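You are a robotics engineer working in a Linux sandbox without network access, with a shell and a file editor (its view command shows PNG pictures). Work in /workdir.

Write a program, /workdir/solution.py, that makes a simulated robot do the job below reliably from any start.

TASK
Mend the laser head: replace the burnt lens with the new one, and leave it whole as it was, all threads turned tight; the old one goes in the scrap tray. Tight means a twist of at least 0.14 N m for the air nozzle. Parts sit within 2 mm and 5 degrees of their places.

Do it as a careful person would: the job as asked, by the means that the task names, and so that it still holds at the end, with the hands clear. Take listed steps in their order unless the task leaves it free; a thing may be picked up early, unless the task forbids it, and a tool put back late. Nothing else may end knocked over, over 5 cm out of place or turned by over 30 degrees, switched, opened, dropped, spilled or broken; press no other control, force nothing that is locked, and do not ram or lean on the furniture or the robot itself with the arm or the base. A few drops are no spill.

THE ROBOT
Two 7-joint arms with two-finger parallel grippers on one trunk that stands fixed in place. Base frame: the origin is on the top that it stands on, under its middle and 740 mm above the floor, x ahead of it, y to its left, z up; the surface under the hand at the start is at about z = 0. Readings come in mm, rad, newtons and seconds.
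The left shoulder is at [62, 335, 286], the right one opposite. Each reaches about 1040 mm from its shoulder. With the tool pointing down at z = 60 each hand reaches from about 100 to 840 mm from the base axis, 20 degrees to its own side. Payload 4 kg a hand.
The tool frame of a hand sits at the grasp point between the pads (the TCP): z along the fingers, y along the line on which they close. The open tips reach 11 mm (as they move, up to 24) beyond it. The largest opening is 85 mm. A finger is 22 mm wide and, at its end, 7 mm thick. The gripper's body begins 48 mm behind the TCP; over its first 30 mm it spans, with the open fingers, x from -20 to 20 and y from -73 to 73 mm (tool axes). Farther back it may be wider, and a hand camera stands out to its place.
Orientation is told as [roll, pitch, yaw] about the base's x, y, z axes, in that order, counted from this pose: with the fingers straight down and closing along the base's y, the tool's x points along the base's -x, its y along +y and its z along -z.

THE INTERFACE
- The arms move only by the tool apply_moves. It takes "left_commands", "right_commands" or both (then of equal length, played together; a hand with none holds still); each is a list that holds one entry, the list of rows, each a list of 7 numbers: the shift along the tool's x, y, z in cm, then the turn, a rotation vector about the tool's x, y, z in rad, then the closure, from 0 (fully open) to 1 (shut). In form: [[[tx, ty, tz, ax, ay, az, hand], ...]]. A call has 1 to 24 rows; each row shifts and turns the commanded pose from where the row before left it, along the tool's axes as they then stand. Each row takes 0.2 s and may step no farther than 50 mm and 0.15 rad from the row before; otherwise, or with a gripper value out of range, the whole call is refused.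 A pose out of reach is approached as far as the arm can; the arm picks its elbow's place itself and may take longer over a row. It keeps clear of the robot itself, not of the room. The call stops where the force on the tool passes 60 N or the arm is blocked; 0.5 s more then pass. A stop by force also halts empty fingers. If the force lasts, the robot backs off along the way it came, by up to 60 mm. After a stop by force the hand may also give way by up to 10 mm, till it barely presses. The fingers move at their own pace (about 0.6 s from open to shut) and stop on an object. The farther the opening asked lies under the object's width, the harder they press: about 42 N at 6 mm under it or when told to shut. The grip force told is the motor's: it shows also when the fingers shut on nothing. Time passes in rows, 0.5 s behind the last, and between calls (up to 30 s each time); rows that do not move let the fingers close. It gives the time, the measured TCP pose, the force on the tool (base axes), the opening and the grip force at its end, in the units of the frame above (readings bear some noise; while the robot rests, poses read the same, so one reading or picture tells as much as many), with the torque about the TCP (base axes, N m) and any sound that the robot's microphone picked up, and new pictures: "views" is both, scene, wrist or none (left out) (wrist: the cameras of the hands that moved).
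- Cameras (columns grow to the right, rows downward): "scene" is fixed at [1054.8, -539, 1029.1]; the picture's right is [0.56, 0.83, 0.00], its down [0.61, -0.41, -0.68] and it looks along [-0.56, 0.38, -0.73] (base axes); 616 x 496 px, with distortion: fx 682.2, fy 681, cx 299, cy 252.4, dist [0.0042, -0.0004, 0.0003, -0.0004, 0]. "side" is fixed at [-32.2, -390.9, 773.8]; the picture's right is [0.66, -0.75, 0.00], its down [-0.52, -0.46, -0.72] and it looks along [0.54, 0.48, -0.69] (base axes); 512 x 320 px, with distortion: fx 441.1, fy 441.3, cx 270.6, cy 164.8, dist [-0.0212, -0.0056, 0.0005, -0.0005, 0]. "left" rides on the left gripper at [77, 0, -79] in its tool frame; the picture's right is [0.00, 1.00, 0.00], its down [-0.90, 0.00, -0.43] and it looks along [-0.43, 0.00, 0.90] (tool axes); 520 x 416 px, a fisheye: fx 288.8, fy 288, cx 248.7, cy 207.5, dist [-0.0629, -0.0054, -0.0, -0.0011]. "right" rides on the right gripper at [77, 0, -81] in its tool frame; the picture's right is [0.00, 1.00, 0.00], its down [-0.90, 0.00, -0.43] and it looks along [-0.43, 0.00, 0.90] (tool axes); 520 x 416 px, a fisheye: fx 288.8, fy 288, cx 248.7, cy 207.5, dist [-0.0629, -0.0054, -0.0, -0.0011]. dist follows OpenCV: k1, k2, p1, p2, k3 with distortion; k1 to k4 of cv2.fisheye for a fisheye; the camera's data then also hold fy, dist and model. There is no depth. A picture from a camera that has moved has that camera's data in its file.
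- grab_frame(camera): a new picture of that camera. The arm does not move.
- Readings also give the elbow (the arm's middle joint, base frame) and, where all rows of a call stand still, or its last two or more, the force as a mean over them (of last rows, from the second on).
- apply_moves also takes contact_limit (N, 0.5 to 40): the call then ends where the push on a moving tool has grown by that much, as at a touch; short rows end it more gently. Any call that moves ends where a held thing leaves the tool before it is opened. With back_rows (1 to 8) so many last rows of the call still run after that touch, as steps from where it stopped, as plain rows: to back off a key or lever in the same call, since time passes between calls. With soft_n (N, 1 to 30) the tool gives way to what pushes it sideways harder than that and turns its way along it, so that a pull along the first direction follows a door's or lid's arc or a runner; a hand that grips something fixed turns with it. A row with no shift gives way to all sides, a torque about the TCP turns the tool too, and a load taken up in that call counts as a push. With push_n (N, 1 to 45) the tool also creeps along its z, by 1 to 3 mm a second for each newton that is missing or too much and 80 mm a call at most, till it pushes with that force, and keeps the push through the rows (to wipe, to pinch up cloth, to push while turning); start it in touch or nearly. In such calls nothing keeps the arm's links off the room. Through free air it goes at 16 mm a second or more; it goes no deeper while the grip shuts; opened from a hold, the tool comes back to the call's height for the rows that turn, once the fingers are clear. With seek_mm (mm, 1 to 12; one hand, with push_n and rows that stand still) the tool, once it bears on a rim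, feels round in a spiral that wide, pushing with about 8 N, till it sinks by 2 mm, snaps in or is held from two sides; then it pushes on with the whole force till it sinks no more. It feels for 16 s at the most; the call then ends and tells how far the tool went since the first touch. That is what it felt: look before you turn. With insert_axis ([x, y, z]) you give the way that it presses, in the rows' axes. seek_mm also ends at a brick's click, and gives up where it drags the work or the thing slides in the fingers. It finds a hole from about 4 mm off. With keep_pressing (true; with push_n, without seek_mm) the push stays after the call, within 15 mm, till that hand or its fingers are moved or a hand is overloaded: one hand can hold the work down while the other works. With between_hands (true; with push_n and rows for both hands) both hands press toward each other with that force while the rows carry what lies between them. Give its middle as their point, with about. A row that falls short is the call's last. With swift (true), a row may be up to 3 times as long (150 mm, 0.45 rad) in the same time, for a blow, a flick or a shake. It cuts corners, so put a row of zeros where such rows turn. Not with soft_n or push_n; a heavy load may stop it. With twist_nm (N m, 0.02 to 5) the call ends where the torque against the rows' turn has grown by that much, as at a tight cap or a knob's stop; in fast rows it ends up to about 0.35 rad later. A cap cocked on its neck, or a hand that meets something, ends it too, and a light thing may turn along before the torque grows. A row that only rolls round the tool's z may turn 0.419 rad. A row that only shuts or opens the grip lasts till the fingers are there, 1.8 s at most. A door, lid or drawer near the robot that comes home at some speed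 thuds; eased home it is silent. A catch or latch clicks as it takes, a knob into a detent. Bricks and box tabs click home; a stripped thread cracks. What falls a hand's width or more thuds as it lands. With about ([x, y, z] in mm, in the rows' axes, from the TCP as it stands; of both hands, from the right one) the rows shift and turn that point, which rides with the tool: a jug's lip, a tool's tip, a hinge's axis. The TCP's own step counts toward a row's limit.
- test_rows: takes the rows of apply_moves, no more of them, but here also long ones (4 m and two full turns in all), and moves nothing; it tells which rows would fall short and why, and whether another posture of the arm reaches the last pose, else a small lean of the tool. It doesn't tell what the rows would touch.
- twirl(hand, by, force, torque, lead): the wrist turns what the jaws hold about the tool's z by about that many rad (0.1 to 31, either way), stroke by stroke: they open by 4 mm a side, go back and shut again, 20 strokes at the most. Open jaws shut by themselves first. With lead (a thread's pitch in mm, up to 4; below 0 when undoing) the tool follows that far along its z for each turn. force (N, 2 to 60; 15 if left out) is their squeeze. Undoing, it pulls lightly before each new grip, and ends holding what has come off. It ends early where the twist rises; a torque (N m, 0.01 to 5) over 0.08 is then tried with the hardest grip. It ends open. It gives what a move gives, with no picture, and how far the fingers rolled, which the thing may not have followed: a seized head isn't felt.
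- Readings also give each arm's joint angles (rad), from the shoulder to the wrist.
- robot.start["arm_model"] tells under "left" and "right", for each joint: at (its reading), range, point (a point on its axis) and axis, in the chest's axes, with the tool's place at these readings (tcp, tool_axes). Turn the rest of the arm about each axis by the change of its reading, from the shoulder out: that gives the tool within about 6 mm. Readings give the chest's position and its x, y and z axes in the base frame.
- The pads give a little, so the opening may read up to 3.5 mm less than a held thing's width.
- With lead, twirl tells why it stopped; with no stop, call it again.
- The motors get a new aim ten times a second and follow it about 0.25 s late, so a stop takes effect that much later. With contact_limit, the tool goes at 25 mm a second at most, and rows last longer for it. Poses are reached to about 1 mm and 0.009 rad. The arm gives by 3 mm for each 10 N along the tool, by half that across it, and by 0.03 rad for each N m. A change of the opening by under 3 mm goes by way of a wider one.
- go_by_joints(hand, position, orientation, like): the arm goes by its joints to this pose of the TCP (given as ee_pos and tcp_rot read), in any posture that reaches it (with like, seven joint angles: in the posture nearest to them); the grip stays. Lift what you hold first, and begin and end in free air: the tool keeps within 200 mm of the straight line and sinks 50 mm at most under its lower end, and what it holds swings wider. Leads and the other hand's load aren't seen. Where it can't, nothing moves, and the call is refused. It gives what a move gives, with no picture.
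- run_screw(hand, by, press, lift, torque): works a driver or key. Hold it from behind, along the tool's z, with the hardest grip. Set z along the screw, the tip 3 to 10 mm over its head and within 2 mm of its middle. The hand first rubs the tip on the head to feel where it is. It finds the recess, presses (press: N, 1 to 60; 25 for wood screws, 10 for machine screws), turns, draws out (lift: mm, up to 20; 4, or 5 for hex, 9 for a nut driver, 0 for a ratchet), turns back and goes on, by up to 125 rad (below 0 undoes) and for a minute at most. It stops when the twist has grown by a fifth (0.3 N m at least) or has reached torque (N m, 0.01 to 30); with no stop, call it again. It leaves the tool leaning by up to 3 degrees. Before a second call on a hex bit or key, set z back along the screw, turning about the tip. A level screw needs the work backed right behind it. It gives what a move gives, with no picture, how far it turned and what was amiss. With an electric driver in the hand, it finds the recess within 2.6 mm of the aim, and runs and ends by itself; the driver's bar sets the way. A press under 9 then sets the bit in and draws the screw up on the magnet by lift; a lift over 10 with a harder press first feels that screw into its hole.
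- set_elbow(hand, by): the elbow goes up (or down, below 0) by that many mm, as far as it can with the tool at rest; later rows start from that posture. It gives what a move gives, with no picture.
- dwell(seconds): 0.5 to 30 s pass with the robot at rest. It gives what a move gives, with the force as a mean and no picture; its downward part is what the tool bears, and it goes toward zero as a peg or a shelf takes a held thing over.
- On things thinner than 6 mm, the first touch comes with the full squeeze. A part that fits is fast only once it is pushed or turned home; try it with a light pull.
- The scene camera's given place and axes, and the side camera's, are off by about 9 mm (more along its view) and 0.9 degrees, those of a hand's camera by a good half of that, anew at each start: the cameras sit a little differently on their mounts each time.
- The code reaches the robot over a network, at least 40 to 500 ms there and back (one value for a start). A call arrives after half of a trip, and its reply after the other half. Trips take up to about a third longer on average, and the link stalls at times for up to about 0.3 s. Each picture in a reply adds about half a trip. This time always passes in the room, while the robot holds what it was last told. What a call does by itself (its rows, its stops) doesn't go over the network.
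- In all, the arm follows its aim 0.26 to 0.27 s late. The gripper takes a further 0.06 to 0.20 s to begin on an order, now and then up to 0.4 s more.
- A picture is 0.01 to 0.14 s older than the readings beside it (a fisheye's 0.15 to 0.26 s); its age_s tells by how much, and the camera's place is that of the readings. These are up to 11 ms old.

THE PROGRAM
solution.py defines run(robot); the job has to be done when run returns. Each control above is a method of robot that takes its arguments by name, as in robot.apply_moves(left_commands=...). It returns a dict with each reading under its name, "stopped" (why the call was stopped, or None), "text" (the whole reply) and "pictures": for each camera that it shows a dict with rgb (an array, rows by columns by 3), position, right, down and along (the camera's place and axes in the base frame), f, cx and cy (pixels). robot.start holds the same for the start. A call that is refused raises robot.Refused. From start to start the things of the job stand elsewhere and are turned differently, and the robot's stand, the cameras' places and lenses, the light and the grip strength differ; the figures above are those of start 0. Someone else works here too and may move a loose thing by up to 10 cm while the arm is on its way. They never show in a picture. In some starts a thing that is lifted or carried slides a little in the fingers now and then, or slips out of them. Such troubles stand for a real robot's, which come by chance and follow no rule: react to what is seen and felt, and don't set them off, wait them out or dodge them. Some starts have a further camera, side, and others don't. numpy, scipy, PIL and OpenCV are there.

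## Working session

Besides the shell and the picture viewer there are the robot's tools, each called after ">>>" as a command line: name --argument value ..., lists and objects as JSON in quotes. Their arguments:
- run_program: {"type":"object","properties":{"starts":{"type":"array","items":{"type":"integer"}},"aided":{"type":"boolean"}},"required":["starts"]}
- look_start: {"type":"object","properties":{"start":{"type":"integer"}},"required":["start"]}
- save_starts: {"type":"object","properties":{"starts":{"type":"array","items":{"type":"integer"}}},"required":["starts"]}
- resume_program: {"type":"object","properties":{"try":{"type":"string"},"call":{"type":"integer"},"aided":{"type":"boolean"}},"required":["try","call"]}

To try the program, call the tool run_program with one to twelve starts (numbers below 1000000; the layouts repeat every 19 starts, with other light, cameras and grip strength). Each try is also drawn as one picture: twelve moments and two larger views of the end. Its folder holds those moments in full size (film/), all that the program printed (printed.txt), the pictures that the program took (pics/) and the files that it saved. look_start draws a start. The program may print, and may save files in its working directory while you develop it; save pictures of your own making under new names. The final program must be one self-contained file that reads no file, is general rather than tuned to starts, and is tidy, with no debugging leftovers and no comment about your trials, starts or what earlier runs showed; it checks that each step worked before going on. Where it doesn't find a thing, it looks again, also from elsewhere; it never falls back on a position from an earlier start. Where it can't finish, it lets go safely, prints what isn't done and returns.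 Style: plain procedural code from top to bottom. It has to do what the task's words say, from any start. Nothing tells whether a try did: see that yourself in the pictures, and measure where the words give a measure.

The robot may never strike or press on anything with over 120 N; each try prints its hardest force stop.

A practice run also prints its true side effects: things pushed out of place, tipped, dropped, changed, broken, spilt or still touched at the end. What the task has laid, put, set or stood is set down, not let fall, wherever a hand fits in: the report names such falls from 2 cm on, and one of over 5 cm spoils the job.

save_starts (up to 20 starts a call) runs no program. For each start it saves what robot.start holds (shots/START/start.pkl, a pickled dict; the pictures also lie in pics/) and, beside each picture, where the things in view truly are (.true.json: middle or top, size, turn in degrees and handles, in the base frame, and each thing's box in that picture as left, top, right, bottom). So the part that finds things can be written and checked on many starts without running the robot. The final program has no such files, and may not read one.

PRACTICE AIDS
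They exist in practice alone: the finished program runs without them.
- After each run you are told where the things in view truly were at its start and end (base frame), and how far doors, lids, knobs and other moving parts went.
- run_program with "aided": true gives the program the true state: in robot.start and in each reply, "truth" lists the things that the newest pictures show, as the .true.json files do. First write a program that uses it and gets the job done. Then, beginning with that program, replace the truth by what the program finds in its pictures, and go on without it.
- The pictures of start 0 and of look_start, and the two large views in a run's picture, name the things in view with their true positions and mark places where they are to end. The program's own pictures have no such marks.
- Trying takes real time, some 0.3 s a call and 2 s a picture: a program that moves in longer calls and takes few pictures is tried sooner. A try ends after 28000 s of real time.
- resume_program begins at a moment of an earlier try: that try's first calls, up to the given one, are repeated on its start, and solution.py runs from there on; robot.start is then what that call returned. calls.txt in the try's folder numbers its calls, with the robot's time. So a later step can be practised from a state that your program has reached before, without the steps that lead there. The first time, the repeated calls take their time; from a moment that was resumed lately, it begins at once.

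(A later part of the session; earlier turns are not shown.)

View /workdir/pics/m_0.png

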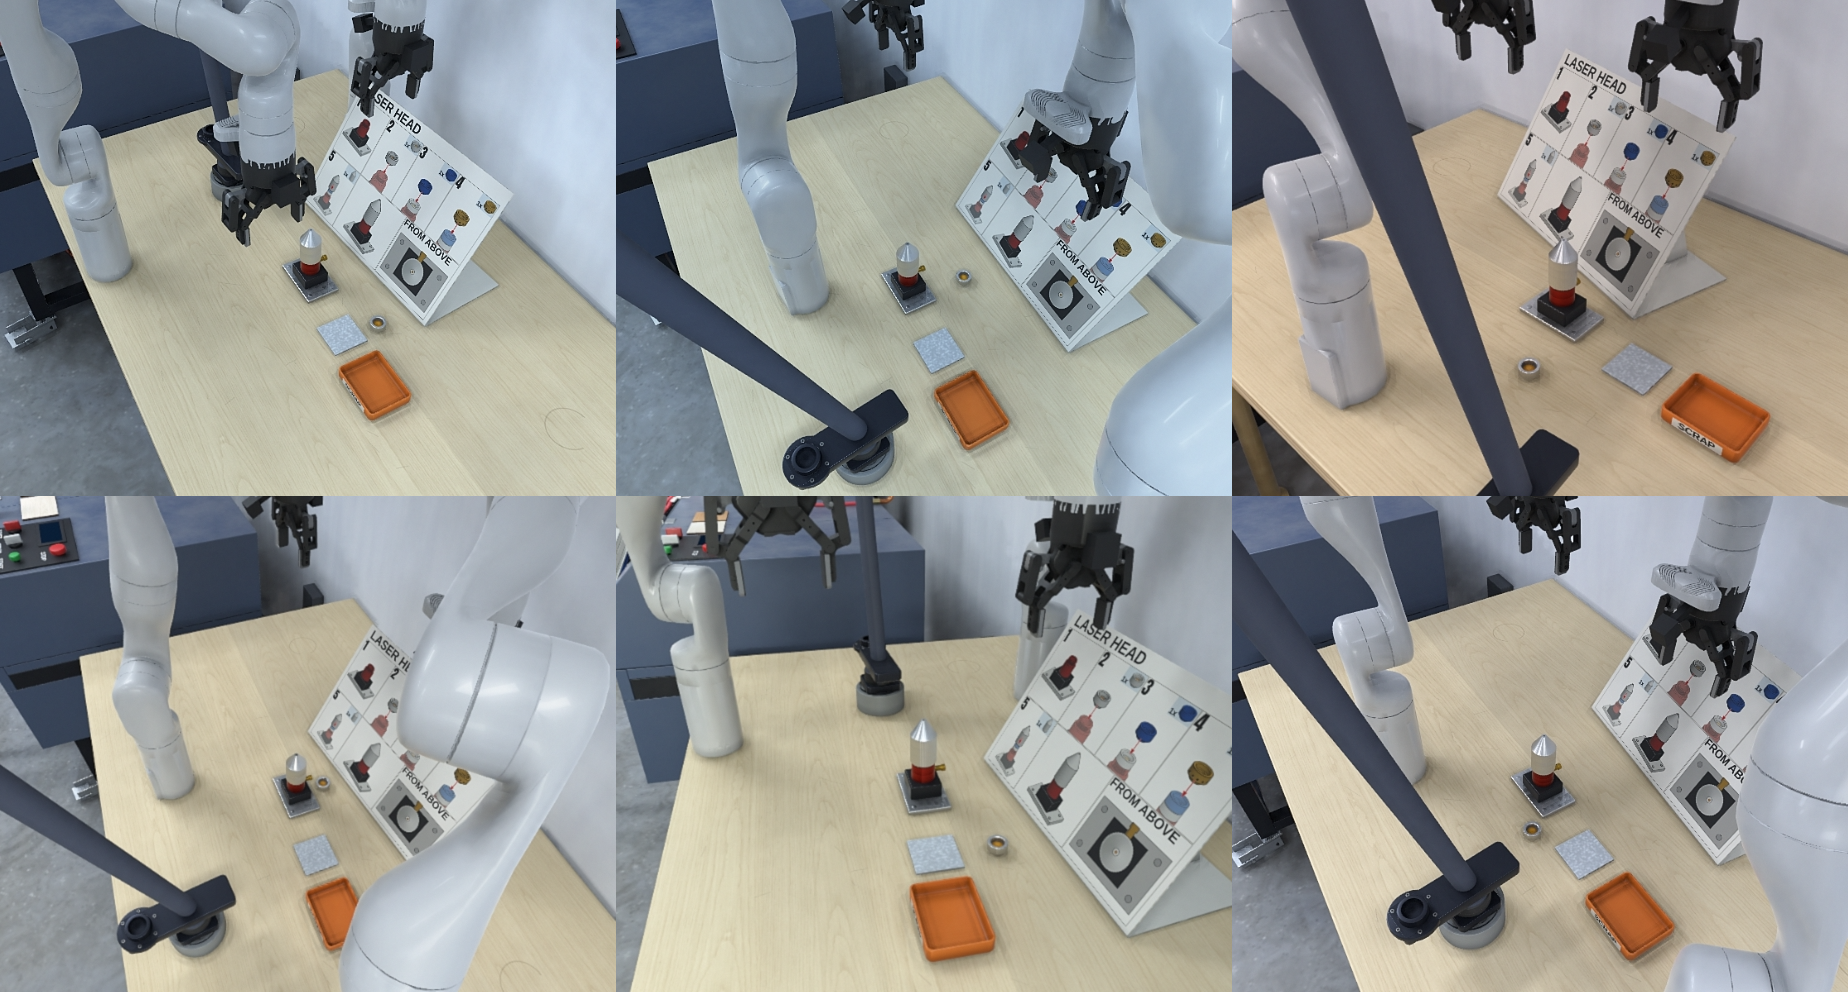

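View /workdir/pics/m_6.png

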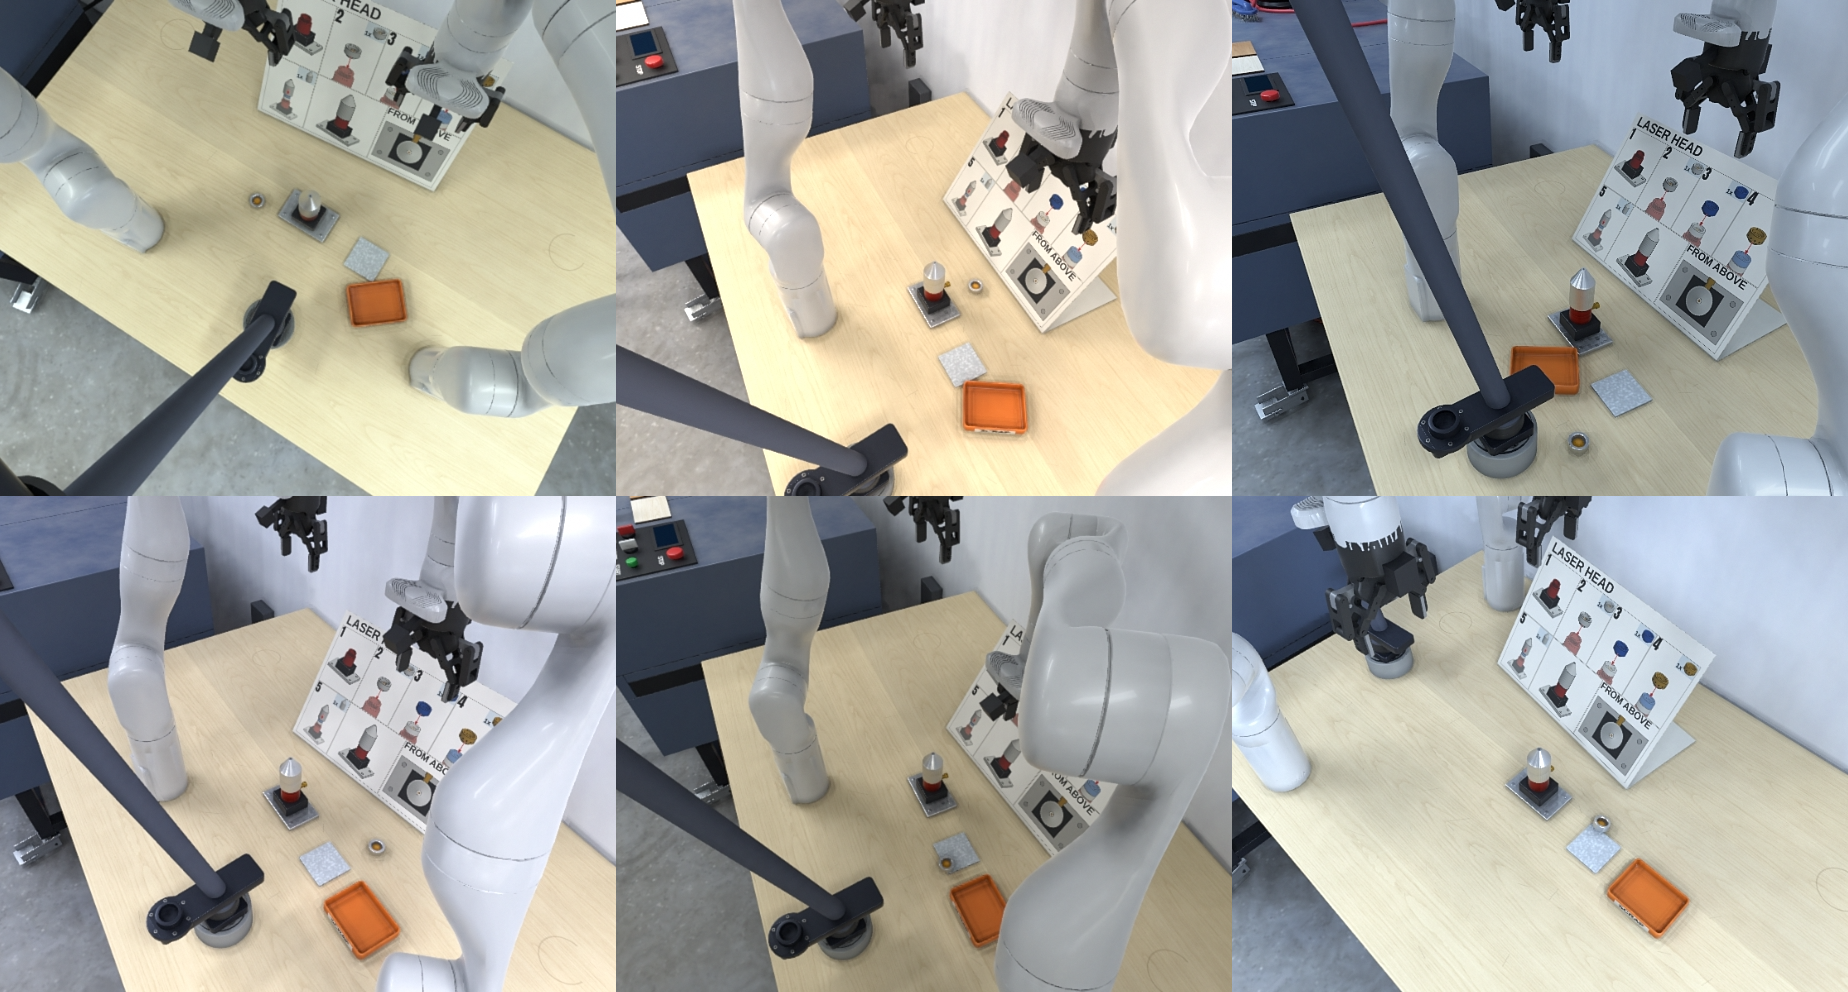

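View /workdir/pics/m_12.png

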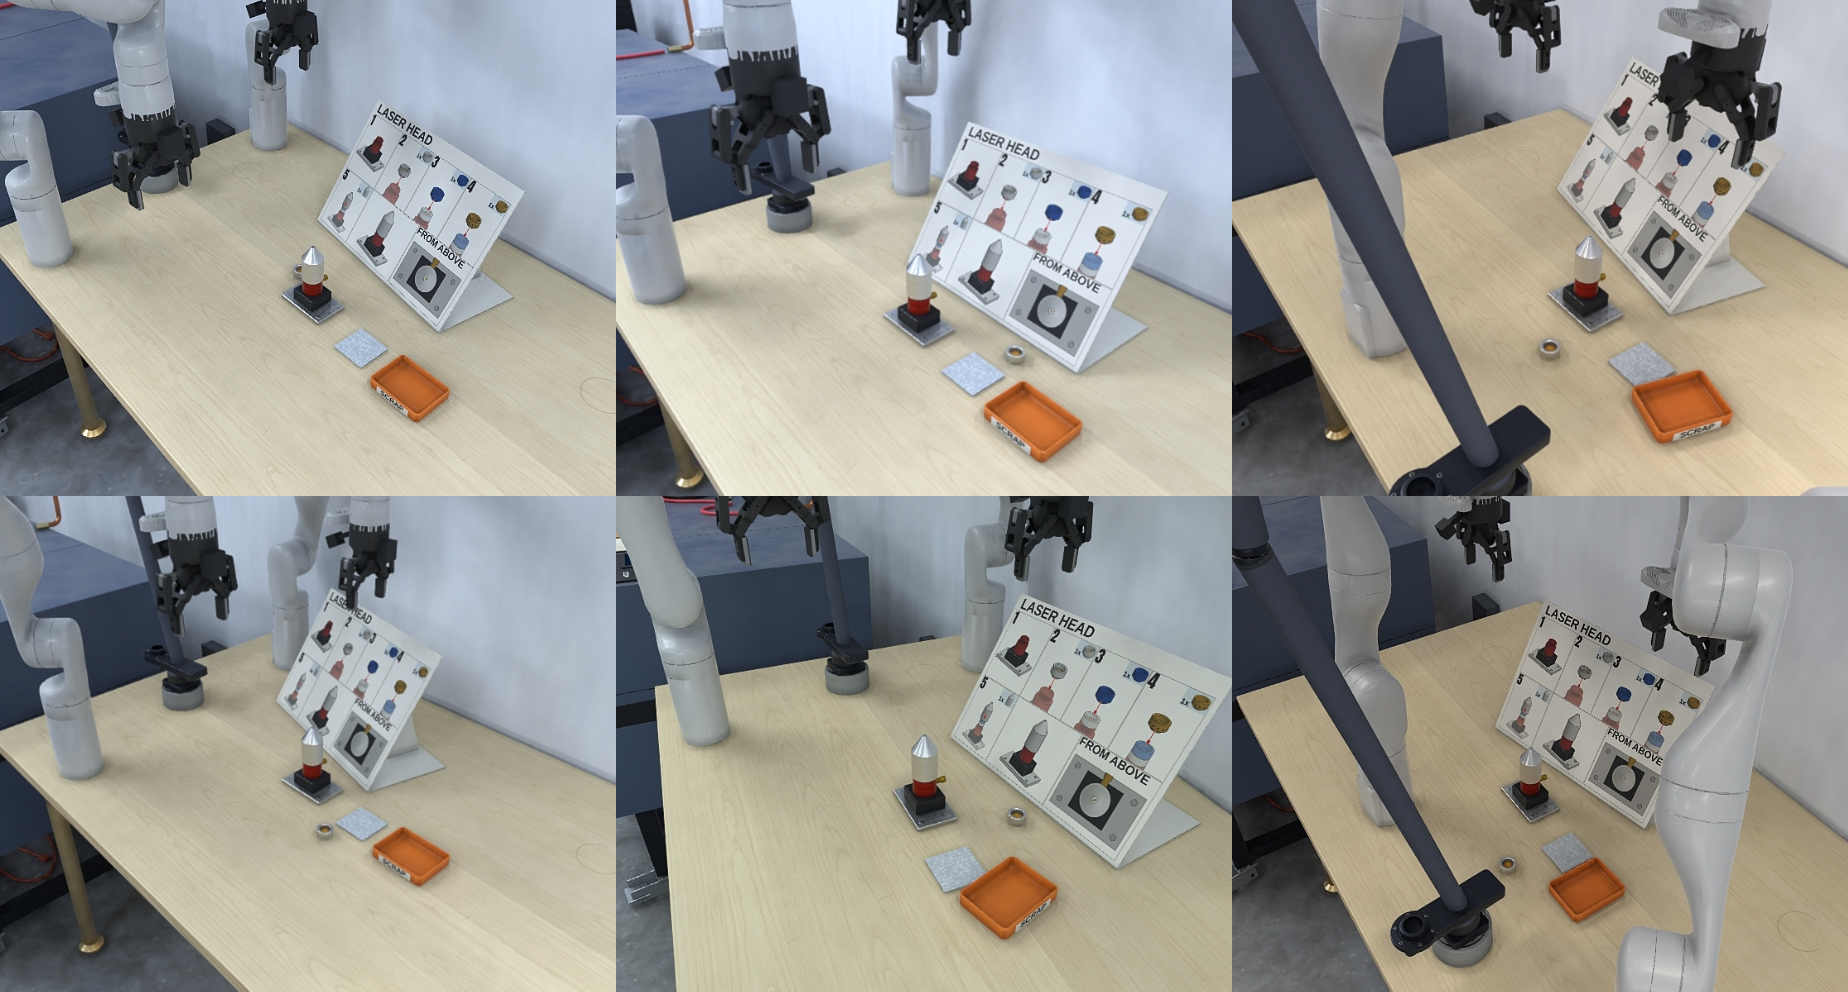

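```bash
cd /workdir; cat > lib.py <<'E'
import numpy as np, cv2, pickle
from scipy.spatial.transform import Rotation as Rot
DOWN = np.diag([-1.0, 1.0, -1.0])
def rot_of(rpy): return Rot.from_euler('xyz', rpy).as_matrix() @ DOWN
def rpy_of(R): return Rot.from_matrix(R @ DOWN).as_euler('xyz')
class S: pass
st = S()
def init(robot):
    st.robot = robot; st.last = dict(robot.start); st.n=0
def note(r):
    st.last.update({k:v for k,v in r.items() if k!='pictures'}); return r
def pose(h): return np.array(st.last[h+'_ee_pos'],float), rot_of(st.last[h+'_tcp_rot'])
def rows_to(h, p, R, grip, step=45., turn=0.14, frm=None):
    p0,R0 = frm if frm is not None else pose(h)
    rv = Rot.from_matrix(R0.T@R).as_rotvec()
    n = max(1,int(np.ceil(max(np.linalg.norm(p-p0)/step, np.linalg.norm(rv)/turn))))
    rows=[]
    for i in range(n):
        Ri = R0@Rot.from_rotvec(rv*i/n).as_matrix()
        rows.append([*(Ri.T@(p-p0)/n/10), *(rv/n), grip])
    return [[float(x) for x in r] for r in rows]
def play(h, rows, **kw):
    for i in range(0,len(rows),24):
        r = note(st.robot.apply_moves(**{h+'_commands':[rows[i:i+24]]}, **kw))
        if r['stopped']: break
    return r
def move(h,p,R,grip=0.,step=45.,turn=0.14,**kw):
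    p=np.array(p,float)
    r = play(h, rows_to(h,p,R,grip,step,turn), **kw)
    q,Q = pose(h)
    print(f"move {h} -> {np.round(p,1)} got {q} err {np.round(q-p,1)} rot err {np.round(Rot.from_matrix(Q@R.T).as_rotvec(),3)} stop {r['stopped']} F {r.get(h+'_wrist_force')} w {r.get(h+'_grip_width')} j {r.get(h+'_joint angles')}")
    return r
def snap(cam, tag=None):
    r = st.robot.grab_frame(camera=cam)
    pic = r['pictures'][cam]
    if tag:
        pickle.dump((pic, dict((k,v) for k,v in st.last.items() if k not in('pictures','arm_model'))), open(f'{tag}.pkl','wb'))
    return pic
def cam_pose_to_tool(cpos, along, right):
    along=np.array(along,float); along/=np.linalg.norm(along)
    right=np.array(right,float); right-=along*(right@along); right/=np.linalg.norm(right)
    C=np.stack([right,np.cross(along,right),along],1)
    T=np.array([[0,1,0],[-0.9035,0,-0.4286],[-0.4286,0,0.9035]]).T
    R=C@T.T
    return np.array(cpos)-R@np.array([77,0,-80.]), R
E
cat > solution.py <<'E'
import sys; sys.path.insert(0,'/workdir')
from lib import *
def run(robot):
    init(robot)
    h='right'
    n=np.array([0,np.cos(0.45),-np.sin(0.45)])
    # leaflet views
    for x,z,d in [(335,140,270),(240,185,170),(340,185,170),(440,185,170)]:
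        tgt=np.array([x,105+z*0.45,z])
        al=np.array([0,np.cos(0.75),-np.sin(0.75)])
        p,R=cam_pose_to_tool(tgt-al*d,al,[1,0,0])
        print(p,rpy_of(R))
        move(h,p,R)
        snap(h)
E
```

```text
(no output)
```

>>> run_program --starts '[0]' --aided true

```text
start 0: the program ran to its end; ended at 13 s after 8 calls; force stops 0; side effects: none; picture: runs/002_start0/film.png
truly, at the start (base frame, mm): new lens middle [492.0, 23.0, 9.0], turned 71.0 degrees; air nozzle middle [322.0, -13.0, 102.0], turned -6.0 degrees; head scrap top [592.0, -66.0, 4.0], turned -6.0 degrees; leaflet middle [335.0, 197.0, 133.0], turned -2.0 degrees; scrap tray middle [592.0, -66.0, 11.0], turned -6.0 degrees
truly, at the end (base frame, mm): new lens middle [492.0, 23.0, 9.0], turned 71.0 degrees; air nozzle middle [322.0, -13.0, 102.0], turned -6.0 degrees; head scrap top [592.0, -66.0, 4.0], turned -6.0 degrees; leaflet middle [335.0, 197.0, 133.0], turned -2.0 degrees; scrap tray middle [592.0, -66.0, 11.0], turned -6.0 degrees
[335.          23.42858132 226.46295612] [ 4.44089210e-16  1.26373657e+00 -1.57079633e+00]
move right -> [335.   23.4 226.5] got [335.4  22.3 226.6] err [ 0.4 -1.1  0.1] rot err [-0.001  0.004 -0.001] stop None F [0.1, -0.3, -0.2] w 85.3 j [-0.614, 1.293, -1.422, 2.375, -0.159, -0.147, 1.588]
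[240.         116.84746821 203.29908012] [ 4.44089210e-16  1.26373657e+00 -1.57079633e+00]
move right -> [240.  116.8 203.3] got [239.7 117.  204.2] err [-0.3  0.2  0.9] rot err [-0.001  0.001  0.001] stop None F [-0.6, 0.7, 0.0] w 85.3 j [-0.098, 1.391, -1.401, 2.527, -0.161, -0.815, 1.518]
[340.         116.84746821 203.29908012] [ 4.44089210e-16  1.26373657e+00 -1.57079633e+00]
move right -> [340.  116.8 203.3] got [339.4 118.4 201.6] err [-0.6  1.6 -1.7] rot err [-0.001  0.001  0.001] stop None F [-0.2, -0.8, 0.0] w 85.3 j [-0.295, 1.367, -1.368, 2.262, -0.148, -0.354, 1.576]
[440.         116.84746821 203.29908012] [ 4.44089210e-16  1.26373657e+00 -1.57079633e+00]
move right -> [440.  116.8 203.3] got [440.7 116.3 204.5] err [ 0.7 -0.5  1.2] rot err [ 0.    -0.005  0.002] stop None F [0.4, 0.5, 0.3] w 85.3 j [-0.353, 1.344, -1.328, 1.963, -0.113, 0.007, 1.567]
```

```bash
cd /workdir; ls -R runs/002_start0; cat runs/002_start0/calls.txt; python3 -c "
from PIL import Image
import glob
fs=sorted(glob.glob('runs/002_start0/pics/*right.png'))
print(fs)
M=Image.new('RGB',(1040*2,832*2))
for j,f in enumerate(fs[-4:]): M.paste(Image.open(f).resize((1040,832),Image.LANCZOS),(1040*(j%2),832*(j//2)))
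M.save('pics/a.png')"
```

```text
runs/002_start0:
calls.txt
film
film.png
pics
printed.txt
solution.py

runs/002_start0/film:
00_0s.png
01_0s.png
02_5s.png
03_5s.png
04_5s.png
05_5s.png
06_10s.png
07_10s.png
08_10s.png
09_10s.png
10_13s.png
11_13s.png

runs/002_start0/pics:
000_left.json
000_left.png
000_right.json
000_right.png
000_scene.json
000_scene.png
000_side.json
000_side.png
003_right.json
003_right.png
005_right.json
005_right.png
008_right.json
008_right.png
010_right.json
010_right.png
1 5.0 s apply_moves
2 5.5 s grab_frame
3 7.3 s apply_moves
4 7.7 s grab_frame
5 10.2 s apply_moves
6 10.6 s grab_frame
7 12.2 s apply_moves
8 12.6 s grab_frame
['runs/002_start0/pics/000_right.png', 'runs/002_start0/pics/003_right.png', 'runs/002_start0/pics/005_right.png', 'runs/002_start0/pics/008_right.png', 'runs/002_start0/pics/010_right.png']
```

View /workdir/pics/a.png

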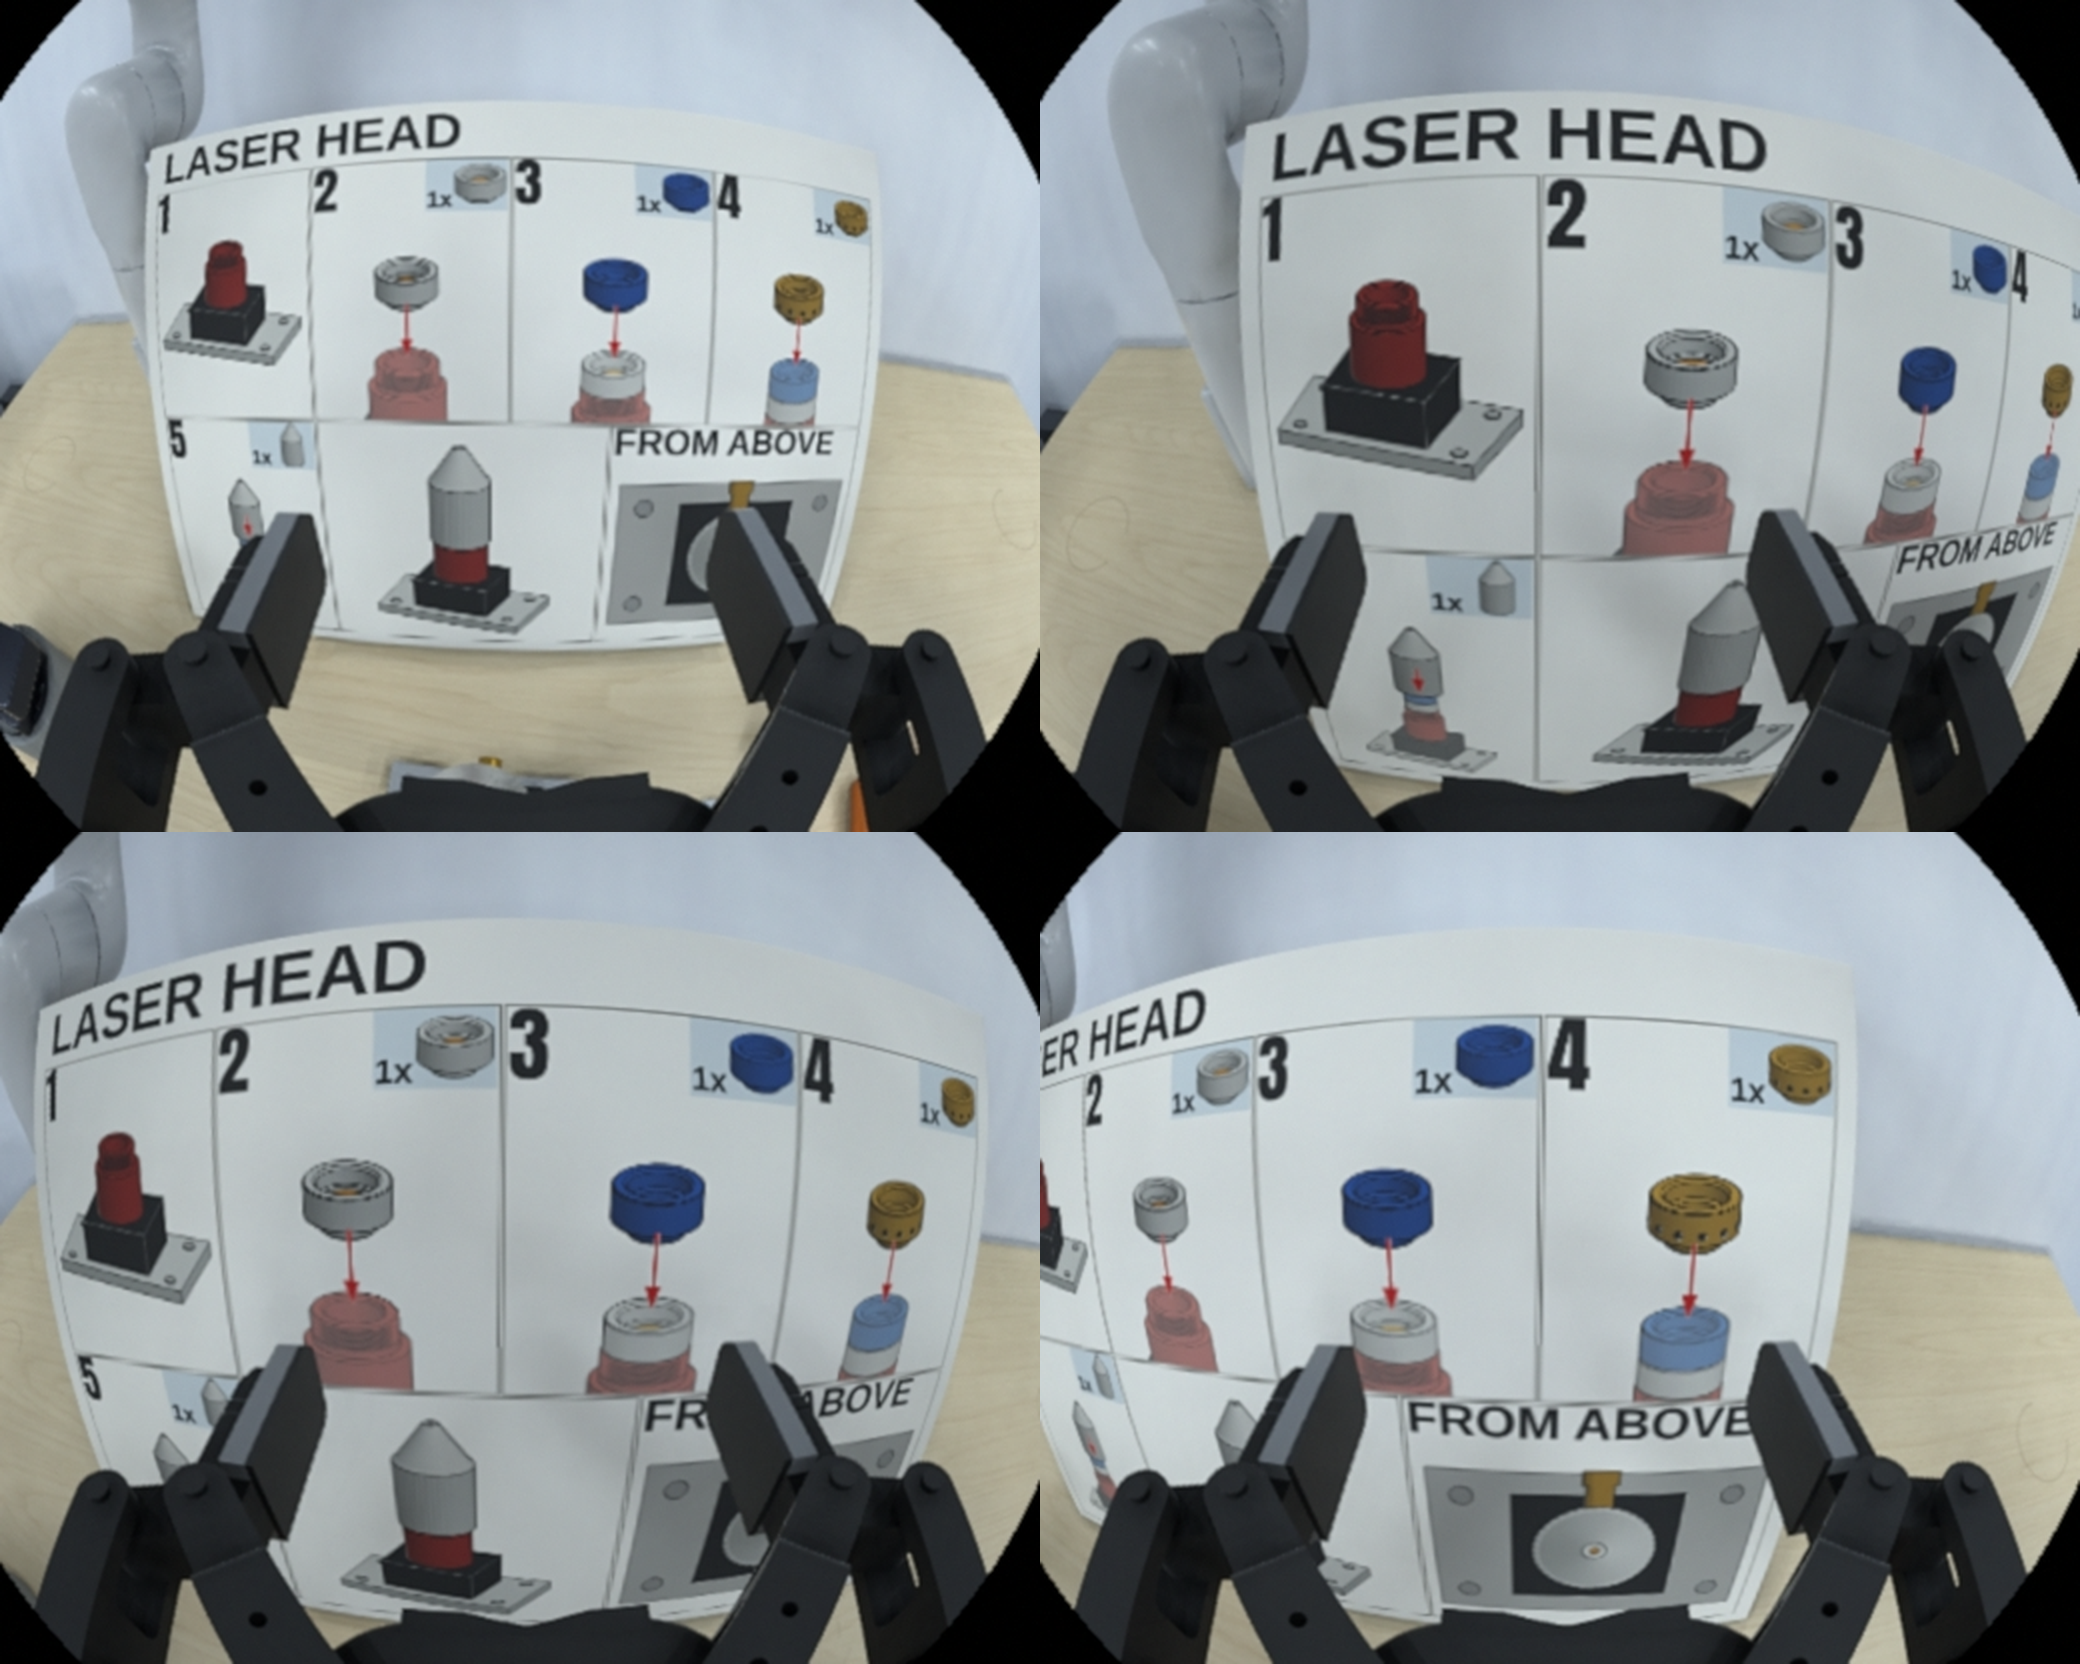

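```bash
cd /workdir; python3 -c "
import json,glob
for s in (10,11):
  for t in json.load(open(f'shots/{s}/pics/000_scene.true.json'))['things']:
    if 'lens' in t['name']: print(t)
"
cat >> lib.py <<'E'
def yawR(a): return rot_of([0,0,a])
def truth(r):
    for t in r.get('truth',[]): print('   T',{k:v for k,v in t.items() if k!='box'})
def look(cam,tag=None,show=False):
    r = st.robot.grab_frame(camera=cam)
    if show: truth(r)
    pic=r['pictures'][cam]
    if tag: pickle.dump((pic, dict((k,v) for k,v in st.last.items() if k not in('pictures','arm_model')), r.get('truth')), open(f'{tag}.pkl','wb'))
    return pic
def fine(h,p,R,grip=0.,n=3,**kw):
    r=move(h,p,R,grip,**kw)
    for i in range(n):
        q,Q=pose(h)
        if np.linalg.norm(q-p)<0.25: break
        r=move(h,p,R,grip,**kw)
    return r
E
cat > solution.py <<'E'
import sys; sys.path.insert(0,'/workdir')
from lib import *
def run(robot):
    init(robot)
    h='right'
    move('left',[300,330,420],yawR(0))
    move(h,[322,-13,260],yawR(0)); look(h,'a0',True)
    for i,a in enumerate([0.8,1.57,-0.8,-1.57,0]):
        move(h,[322,-13,180],yawR(a)); look(h,f'a{i+1}')
    fine(h,[322,-13,105],yawR(0)); look(h,'a6')
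    r=play(h,[[0,0,0,0,0,0,0.55]]); print(r['text'])
    r=play(h,[[0,0,0,0,0,0,0.55]]*3); print(r['text'])
    look(h,'a7')
    for k in range(6):
        r=note(robot.twirl(hand=h,by=-3.14,force=30,torque=1.0,lead=-1.5)); print(r['text'])
        look(h,f'b{k}',True)
        if r[h+'_gripper_force']>3: break
E
```

```text
{'name': 'new lens', 'centre': [223.0, 15.0, 13.0], 'size': [30.0, 30.0, 17.0], 'yaw': -52.0, 'tilt': 0, 'foot_top_z': [4.0, 21.0], 'box': [322, 359, 339, 376]}
{'name': 'new lens', 'centre': [606.0, -51.0, 11.0], 'size': [30.0, 30.0, 17.0], 'yaw': -56.0, 'tilt': 20, 'foot_top_z': [-4.0, 26.0], 'box': [361, 319, 378, 336]}
```

>>> run_program --starts '[0]' --aided true

```text
start 0: the program ran to its end; ended at 169 s after 33 calls; force stops 0; side effects: none; picture: runs/003_start0/film.png
truly, at the start (base frame, mm): new lens middle [492.0, 23.0, 9.0], turned 71.0 degrees; air nozzle middle [322.0, -13.0, 102.0], turned -6.0 degrees; head scrap top [592.0, -66.0, 4.0], turned -6.0 degrees; leaflet middle [335.0, 197.0, 133.0], turned -2.0 degrees; scrap tray middle [592.0, -66.0, 11.0], turned -6.0 degrees
truly, at the end (base frame, mm): new lens middle [492.0, 23.0, 9.0], turned 71.0 degrees; air nozzle middle [322.0, -13.0, 105.0], turned -10.0 degrees; head scrap top [592.0, -66.0, 4.0], turned -6.0 degrees; leaflet middle [335.0, 197.0, 133.0], turned -2.0 degrees; scrap tray middle [592.0, -66.0, 11.0], turned -6.0 degrees
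03, 0.014]
right_wrist_force: [0.2, 0.6, -0.4]
right_mean force: [0.05, 0.11, -0.08]
right_torque: [0.0, 0.0, 0.01]
right_grip_width: 61.4
right_gripper_force: 0.0
right_joint angles: [0.309, 0.675, -0.848, 1.897, 0.653, 0.867, 1.663]
right_elbow: [310.4, -258.7, 616.0]
chest position: [0.0, 0.2, 285.8]
chest axes: [[1.0, 0.0, 0.0], [0.0, 1.0, 0.0], [0.0, 0.0, 1.0]]
fingers rolled: -3.142
strokes: 3
   T {'name': 'new lens', 'centre': [492.0, 23.0, 9.0], 'size': [30.0, 30.0, 17.0], 'yaw': 71.0, 'tilt': 0, 'foot_top_z': [0.0, 17.0]}
   T {'name': 'air nozzle', 'centre': [322.0, -13.0, 105.0], 'size': [42.0, 42.0, 74.0], 'yaw': 170.0, 'tilt': 0, 'foot_top_z': [68.0, 142.0]}
   T {'name': 'head scrap', 'top': [592.0, -66.0, 4.0], 'size': [104.0, 79.0], 'yaw': -6.0}
   T {'name': 'leaflet', 'centre': [335.0, 197.0, 133.0], 'size': [420.0, 193.0, 265.0], 'yaw': -2.0, 'tilt': 0, 'foot_top_z': [0.0, 265.0]}
   T {'name': 'scrap tray', 'centre': [592.0, -66.0, 11.0], 'size': [110.0, 85.0, 22.0], 'yaw': -6.0, 'tilt': 0, 'foot_top_z': [0.0, 22.0]}
t: 168.4
left_ee_pos: [300.2, 329.2, 421.8]
left_tcp_rot: [0.0, 0.0, 0.0]
left_wrist_force: [0.3, -0.8, -1.2]
left_mean force: [-0.24, 0.05, -0.18]
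left_torque: [0.02, 0.0, -0.01]
left_grip_width: 85.0
left_gripper_force: 0.1
left_joint angles: [0.351, -0.188, 0.267, 1.653, 0.051, 1.67, 3.058]
left_elbow: [-8.3, 359.5, 699.4]
right_ee_pos: [321.7, -12.9, 109.7]
right_tcp_rot: [0.002, 0.01, 0.02]
right_wrist_force: [0.1, 0.0, 0.0]
right_mean force: [0.23, 0.03, -0.02]
right_torque: [-0.03, -0.03, -0.04]
right_grip_width: 60.8
right_gripper_force: 0.0
right_joint angles: [0.307, 0.681, -0.853, 1.887, 0.648, 0.883, 1.677]
right_elbow: [314.1, -256.7, 616.6]
chest position: [0.0, 0.2, 285.8]
chest axes: [[1.0, 0.0, 0.0], [0.0, 1.0, 0.0], [0.0, 0.0, 1.0]]
fingers rolled: -3.142
strokes: 3
   T {'name': 'new lens', 'centre': [492.0, 23.0, 9.0], 'size': [30.0, 30.0, 17.0], 'yaw': 71.0, 'tilt': 0, 'foot_top_z': [0.0, 17.0]}
   T {'name': 'air nozzle', 'centre': [322.0, -13.0, 105.0], 'size': [42.0, 42.0, 74.0], 'yaw': -10.0, 'tilt': 0, 'foot_top_z': [68.0, 142.0]}
   T {'name': 'head scrap', 'top': [592.0, -66.0, 4.0], 'size': [104.0, 79.0], 'yaw': -6.0}
   T {'name': 'leaflet', 'centre': [335.0, 197.0, 133.0], 'size': [420.0, 193.0, 265.0], 'yaw': -2.0, 'tilt': 0, 'foot_top_z': [0.0, 265.0]}
   T {'name': 'scrap tray', 'centre': [592.0, -66.0, 11.0], 'size': [110.0, 85.0, 22.0], 'yaw': -6.0, 'tilt': 0, 'foot_top_z': [0.0, 22.0]}
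```

```bash
cd /workdir; grep -v -E "^(left_|chest|right_joint|right_elbow)" runs/003_start0/printed.txt | grep -v -E "leaflet|scrap|new lens" | cut -c1-260; ls runs/003_start0 runs/003_start0/pics; cat > mont.py <<'E'
import sys
from PIL import Image
def mont(fs,out='pics/a.png',cols=3,sc=1.0):
    ims=[Image.open(f).convert('RGB') for f in fs]
    ims=[i.resize((int(i.width*sc),int(i.height*sc)),Image.LANCZOS) for i in ims]
    w=max(i.width for i in ims); h=max(i.height for i in ims)
    M=Image.new('RGB',(w*cols,h*((len(ims)+cols-1)//cols)))
    for j,i in enumerate(ims): M.paste(i,(w*(j%cols),h*(j//cols)))
    M.save(out)
if __name__=='__main__':
    mont(sys.argv[3:],cols=int(sys.argv[1]),sc=float(sys.argv[2]))
E
python3 mont.py 3 1.2 $(ls runs/003_start0/pics/*right.png | sed -n '2,9p;15p')
```

```text
move left -> [300. 330. 420.] got [299.8 329.5 421.8] err [-0.2 -0.5  1.8] rot err [-0.002  0.     0.   ] stop None F [0.0, 0.0, 0.1] w 85.0 j [0.353, -0.19, 0.271, 1.655, 0.049, 1.67, 3.061]
move right -> [322. -13. 260.] got [322.3 -13.3 262.6] err [ 0.3 -0.3  2.6] rot err [-0.002  0.     0.   ] stop None F [0.3, 0.1, -0.5] w 85.3 j [0.304, 0.4, -0.81, 1.644, 0.305, 1.23, 1.965]
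   T {'name': 'air nozzle', 'centre': [322.0, -13.0, 102.0], 'size': [42.0, 42.0, 74.0], 'yaw': -6.0, 'tilt': 0, 'foot_top_z': [65.0, 139.0]}
move right -> [322. -13. 180.] got [323.1 -11.4 177.6] err [ 1.1  1.6 -2.4] rot err [0.001 0.001 0.001] stop None F [0.2, -0.2, -0.3] w 85.3 j [0.243, 0.581, -0.953, 1.796, 0.539, 1.049, 2.546]
move right -> [322. -13. 180.] got [320.7 -14.2 179.9] err [-1.3 -1.2 -0.1] rot err [ 0.002 -0.002 -0.001] stop None F [-0.2, 0.1, -0.5] w 85.3 j [0.098, 0.784, -1.325, 1.801, 0.813, 1.234, 3.049]
move right -> [322. -13. 180.] got [322.3 -12.6 180.5] err [0.3 0.4 0.5] rot err [ 0.003 -0.003  0.002] stop None F [0.3, -0.8, 0.1] w 85.3 j [0.36, 0.494, -0.742, 1.803, 0.394, 0.995, 1.084]
move right -> [322. -13. 180.] got [321.9 -14.6 180.2] err [-0.1 -1.6  0.2] rot err [-0.002  0.005 -0.006] stop None F [-0.4, 0.0, 0.6] w 85.3 j [0.487, 0.445, -0.538, 1.805, 0.267, 0.969, 0.431]
move right -> [322. -13. 180.] got [321.4 -12.1 179.3] err [-0.6  0.9 -0.7] rot err [-0.002  0.002  0.005] stop None F [0.0, -0.1, -0.9] w 85.3 j [0.246, 0.576, -0.949, 1.794, 0.532, 1.054, 1.752]
move right -> [322. -13. 105.] got [322.  -11.4 103.6] err [ 0.   1.6 -1.4] rot err [0.    0.    0.003] stop None F [0.6, -0.7, 0.7] w 85.3 j [0.325, 0.686, -0.836, 1.894, 0.665, 0.864, 1.641]
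move right -> [322. -13. 105.] got [323.4 -13.6 105.4] err [ 1.4 -0.6  0.4] rot err [ 0.002 -0.001  0.002] stop None F [0.2, 0.1, 0.9] w 85.3 j [0.316, 0.681, -0.84, 1.899, 0.663, 0.862, 1.646]
move right -> [322. -13. 105.] got [321.7 -14.1 105.9] err [-0.3 -1.1  0.9] rot err [ 0.002 -0.    -0.007] stop None F [-0.2, -0.5, -1.5] w 85.3 j [0.318, 0.677, -0.838, 1.901, 0.66, 0.862, 1.637]
move right -> [322. -13. 105.] got [321.7 -12.5 105.1] err [-0.3  0.5  0.1] rot err [0.002 0.    0.002] stop None F [-0.4, 0.4, 0.0] w 85.3 j [0.321, 0.682, -0.838, 1.899, 0.663, 0.862, 1.641]
t: 28.4
right_ee_pos: [321.7, -12.9, 105.2]
right_tcp_rot: [0.0, 0.0, 0.002]
right_wrist_force: [-1.7, -1.7, 0.0]
right_mean force: [-0.6, -0.93, 0.43]
right_torque: [0.04, 0.0, 0.0]
right_grip_width: 41.2
right_gripper_force: 15.6
right joints allow a turn about the tool's z of: [6.283, -1.92]
t: 29.9
right_ee_pos: [321.7, -12.9, 105.2]
right_tcp_rot: [0.0, 0.0, 0.002]
right_wrist_force: [-1.1, -3.0, 1.3]
right_mean force: [-1.5, -2.01, 0.66]
right_torque: [0.04, -0.02, -0.03]
right_grip_width: 41.2
right_gripper_force: 15.9
right joints allow a turn about the tool's z of: [6.283, -1.92]
t: 52.9
right_ee_pos: [321.3, -13.0, 106.1]
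right_tcp_rot: [0.005, -0.009, 0.007]
right_wrist_force: [-0.5, 0.3, 0.6]
right_mean force: [0.22, -0.03, -0.03]
right_torque: [-0.01, -0.03, -0.01]
right_grip_width: 61.4
right_gripper_force: 0.1
fingers rolled: -3.142
strokes: 3
   T {'name': 'air nozzle', 'centre': [322.0, -13.0, 103.0], 'size': [42.0, 42.0, 74.0], 'yaw': 174.0, 'tilt': 0, 'foot_top_z': [66.0, 140.0]}
t: 75.9
right_ee_pos: [321.7, -13.1, 106.5]
right_tcp_rot: [0.01, -0.009, 0.009]
right_wrist_force: [-1.2, -1.0, -0.6]
right_mean force: [0.22, 0.04, -0.12]
right_torque: [0.0, 0.01, -0.05]
right_grip_width: 61.4
right_gripper_force: 0.0
fingers rolled: -3.142
strokes: 3
   T {'name': 'air nozzle', 'centre': [322.0, -13.0, 103.0], 'size': [42.0, 42.0, 74.0], 'yaw': -7.0, 'tilt': 0, 'foot_top_z': [66.0, 140.0]}
t: 99.0
right_ee_pos: [322.1, -13.2, 107.4]
right_tcp_rot: [0.011, -0.007, 0.014]
right_wrist_force: [1.2, 0.2, -0.2]
right_mean force: [0.0, -0.09, -0.19]
right_torque: [0.01, 0.04, 0.01]
right_grip_width: 61.4
right_gripper_force: 0.1
fingers rolled: -3.142
strokes: 3
   T {'name': 'air nozzle', 'centre': [322.0, -13.0, 104.0], 'size': [42.0, 42.0, 74.0], 'yaw': 172.0, 'tilt': 0, 'foot_top_z': [67.0, 141.0]}
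t: 122.3
right_ee_pos: [320.7, -13.2, 108.3]
right_tcp_rot: [0.009, -0.002, 0.014]
right_wrist_force: [-0.3, 0.2, -1.2]
right_mean force: [0.13, -0.03, 0.1]
right_torque: [0.01, 0.02, -0.01]
right_grip_width: 61.4
right_gripper_force: 0.0
fingers rolled: -3.142
strokes: 3
   T {'name': 'air nozzle', 'centre': [322.0, -13.0, 104.0], 'size': [42.0, 42.0, 74.0], 'yaw': -9.0, 'tilt': 0, 'foot_top_z': [67.0, 141.0]}
t: 145.5
right_ee_pos: [321.4, -13.0, 109.0]
right_tcp_rot: [0.007, 0.003, 0.014]
right_wrist_force: [0.2, 0.6, -0.4]
right_mean force: [0.05, 0.11, -0.08]
right_torque: [0.0, 0.0, 0.01]
right_grip_width: 61.4
right_gripper_force: 0.0
fingers rolled: -3.142
strokes: 3
   T {'name': 'air nozzle', 'centre': [322.0, -13.0, 105.0], 'size': [42.0, 42.0, 74.0], 'yaw': 170.0, 'tilt': 0, 'foot_top_z': [68.0, 142.0]}
t: 168.4
right_ee_pos: [321.7, -12.9, 109.7]
right_tcp_rot: [0.002, 0.01, 0.02]
right_wrist_force: [0.1, 0.0, 0.0]
right_mean force: [0.23, 0.03, -0.02]
right_torque: [-0.03, -0.03, -0.04]
right_grip_width: 60.8
right_gripper_force: 0.0
fingers rolled: -3.142
strokes: 3
   T {'name': 'air nozzle', 'centre': [322.0, -13.0, 105.0], 'size': [42.0, 42.0, 74.0], 'yaw': -10.0, 'tilt': 0, 'foot_top_z': [68.0, 142.0]}
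runs/003_start0:
a0.pkl
a1.pkl
a2.pkl
a3.pkl
a4.pkl
a5.pkl
a6.pkl
a7.pkl
b0.pkl
b1.pkl
b2.pkl
b3.pkl
b4.pkl
b5.pkl
calls.txt
film
film.png
pics
printed.txt
solution.py

runs/003_start0/pics:
000_left.json
000_left.png
000_right.json
000_right.png
000_scene.json
000_scene.png
000_side.json
000_side.png
003_right.json
003_right.png
006_right.json
006_right.png
008_right.json
008_right.png
011_right.json
011_right.png
013_right.json
013_right.png
016_right.json
016_right.png
022_right.json
022_right.png
025_right.json
025_right.png
028_right.json
028_right.png
031_right.json
031_right.png
034_right.json
034_right.png
037_right.json
037_right.png
040_right.json
040_right.png
043_right.json
043_right.png
```

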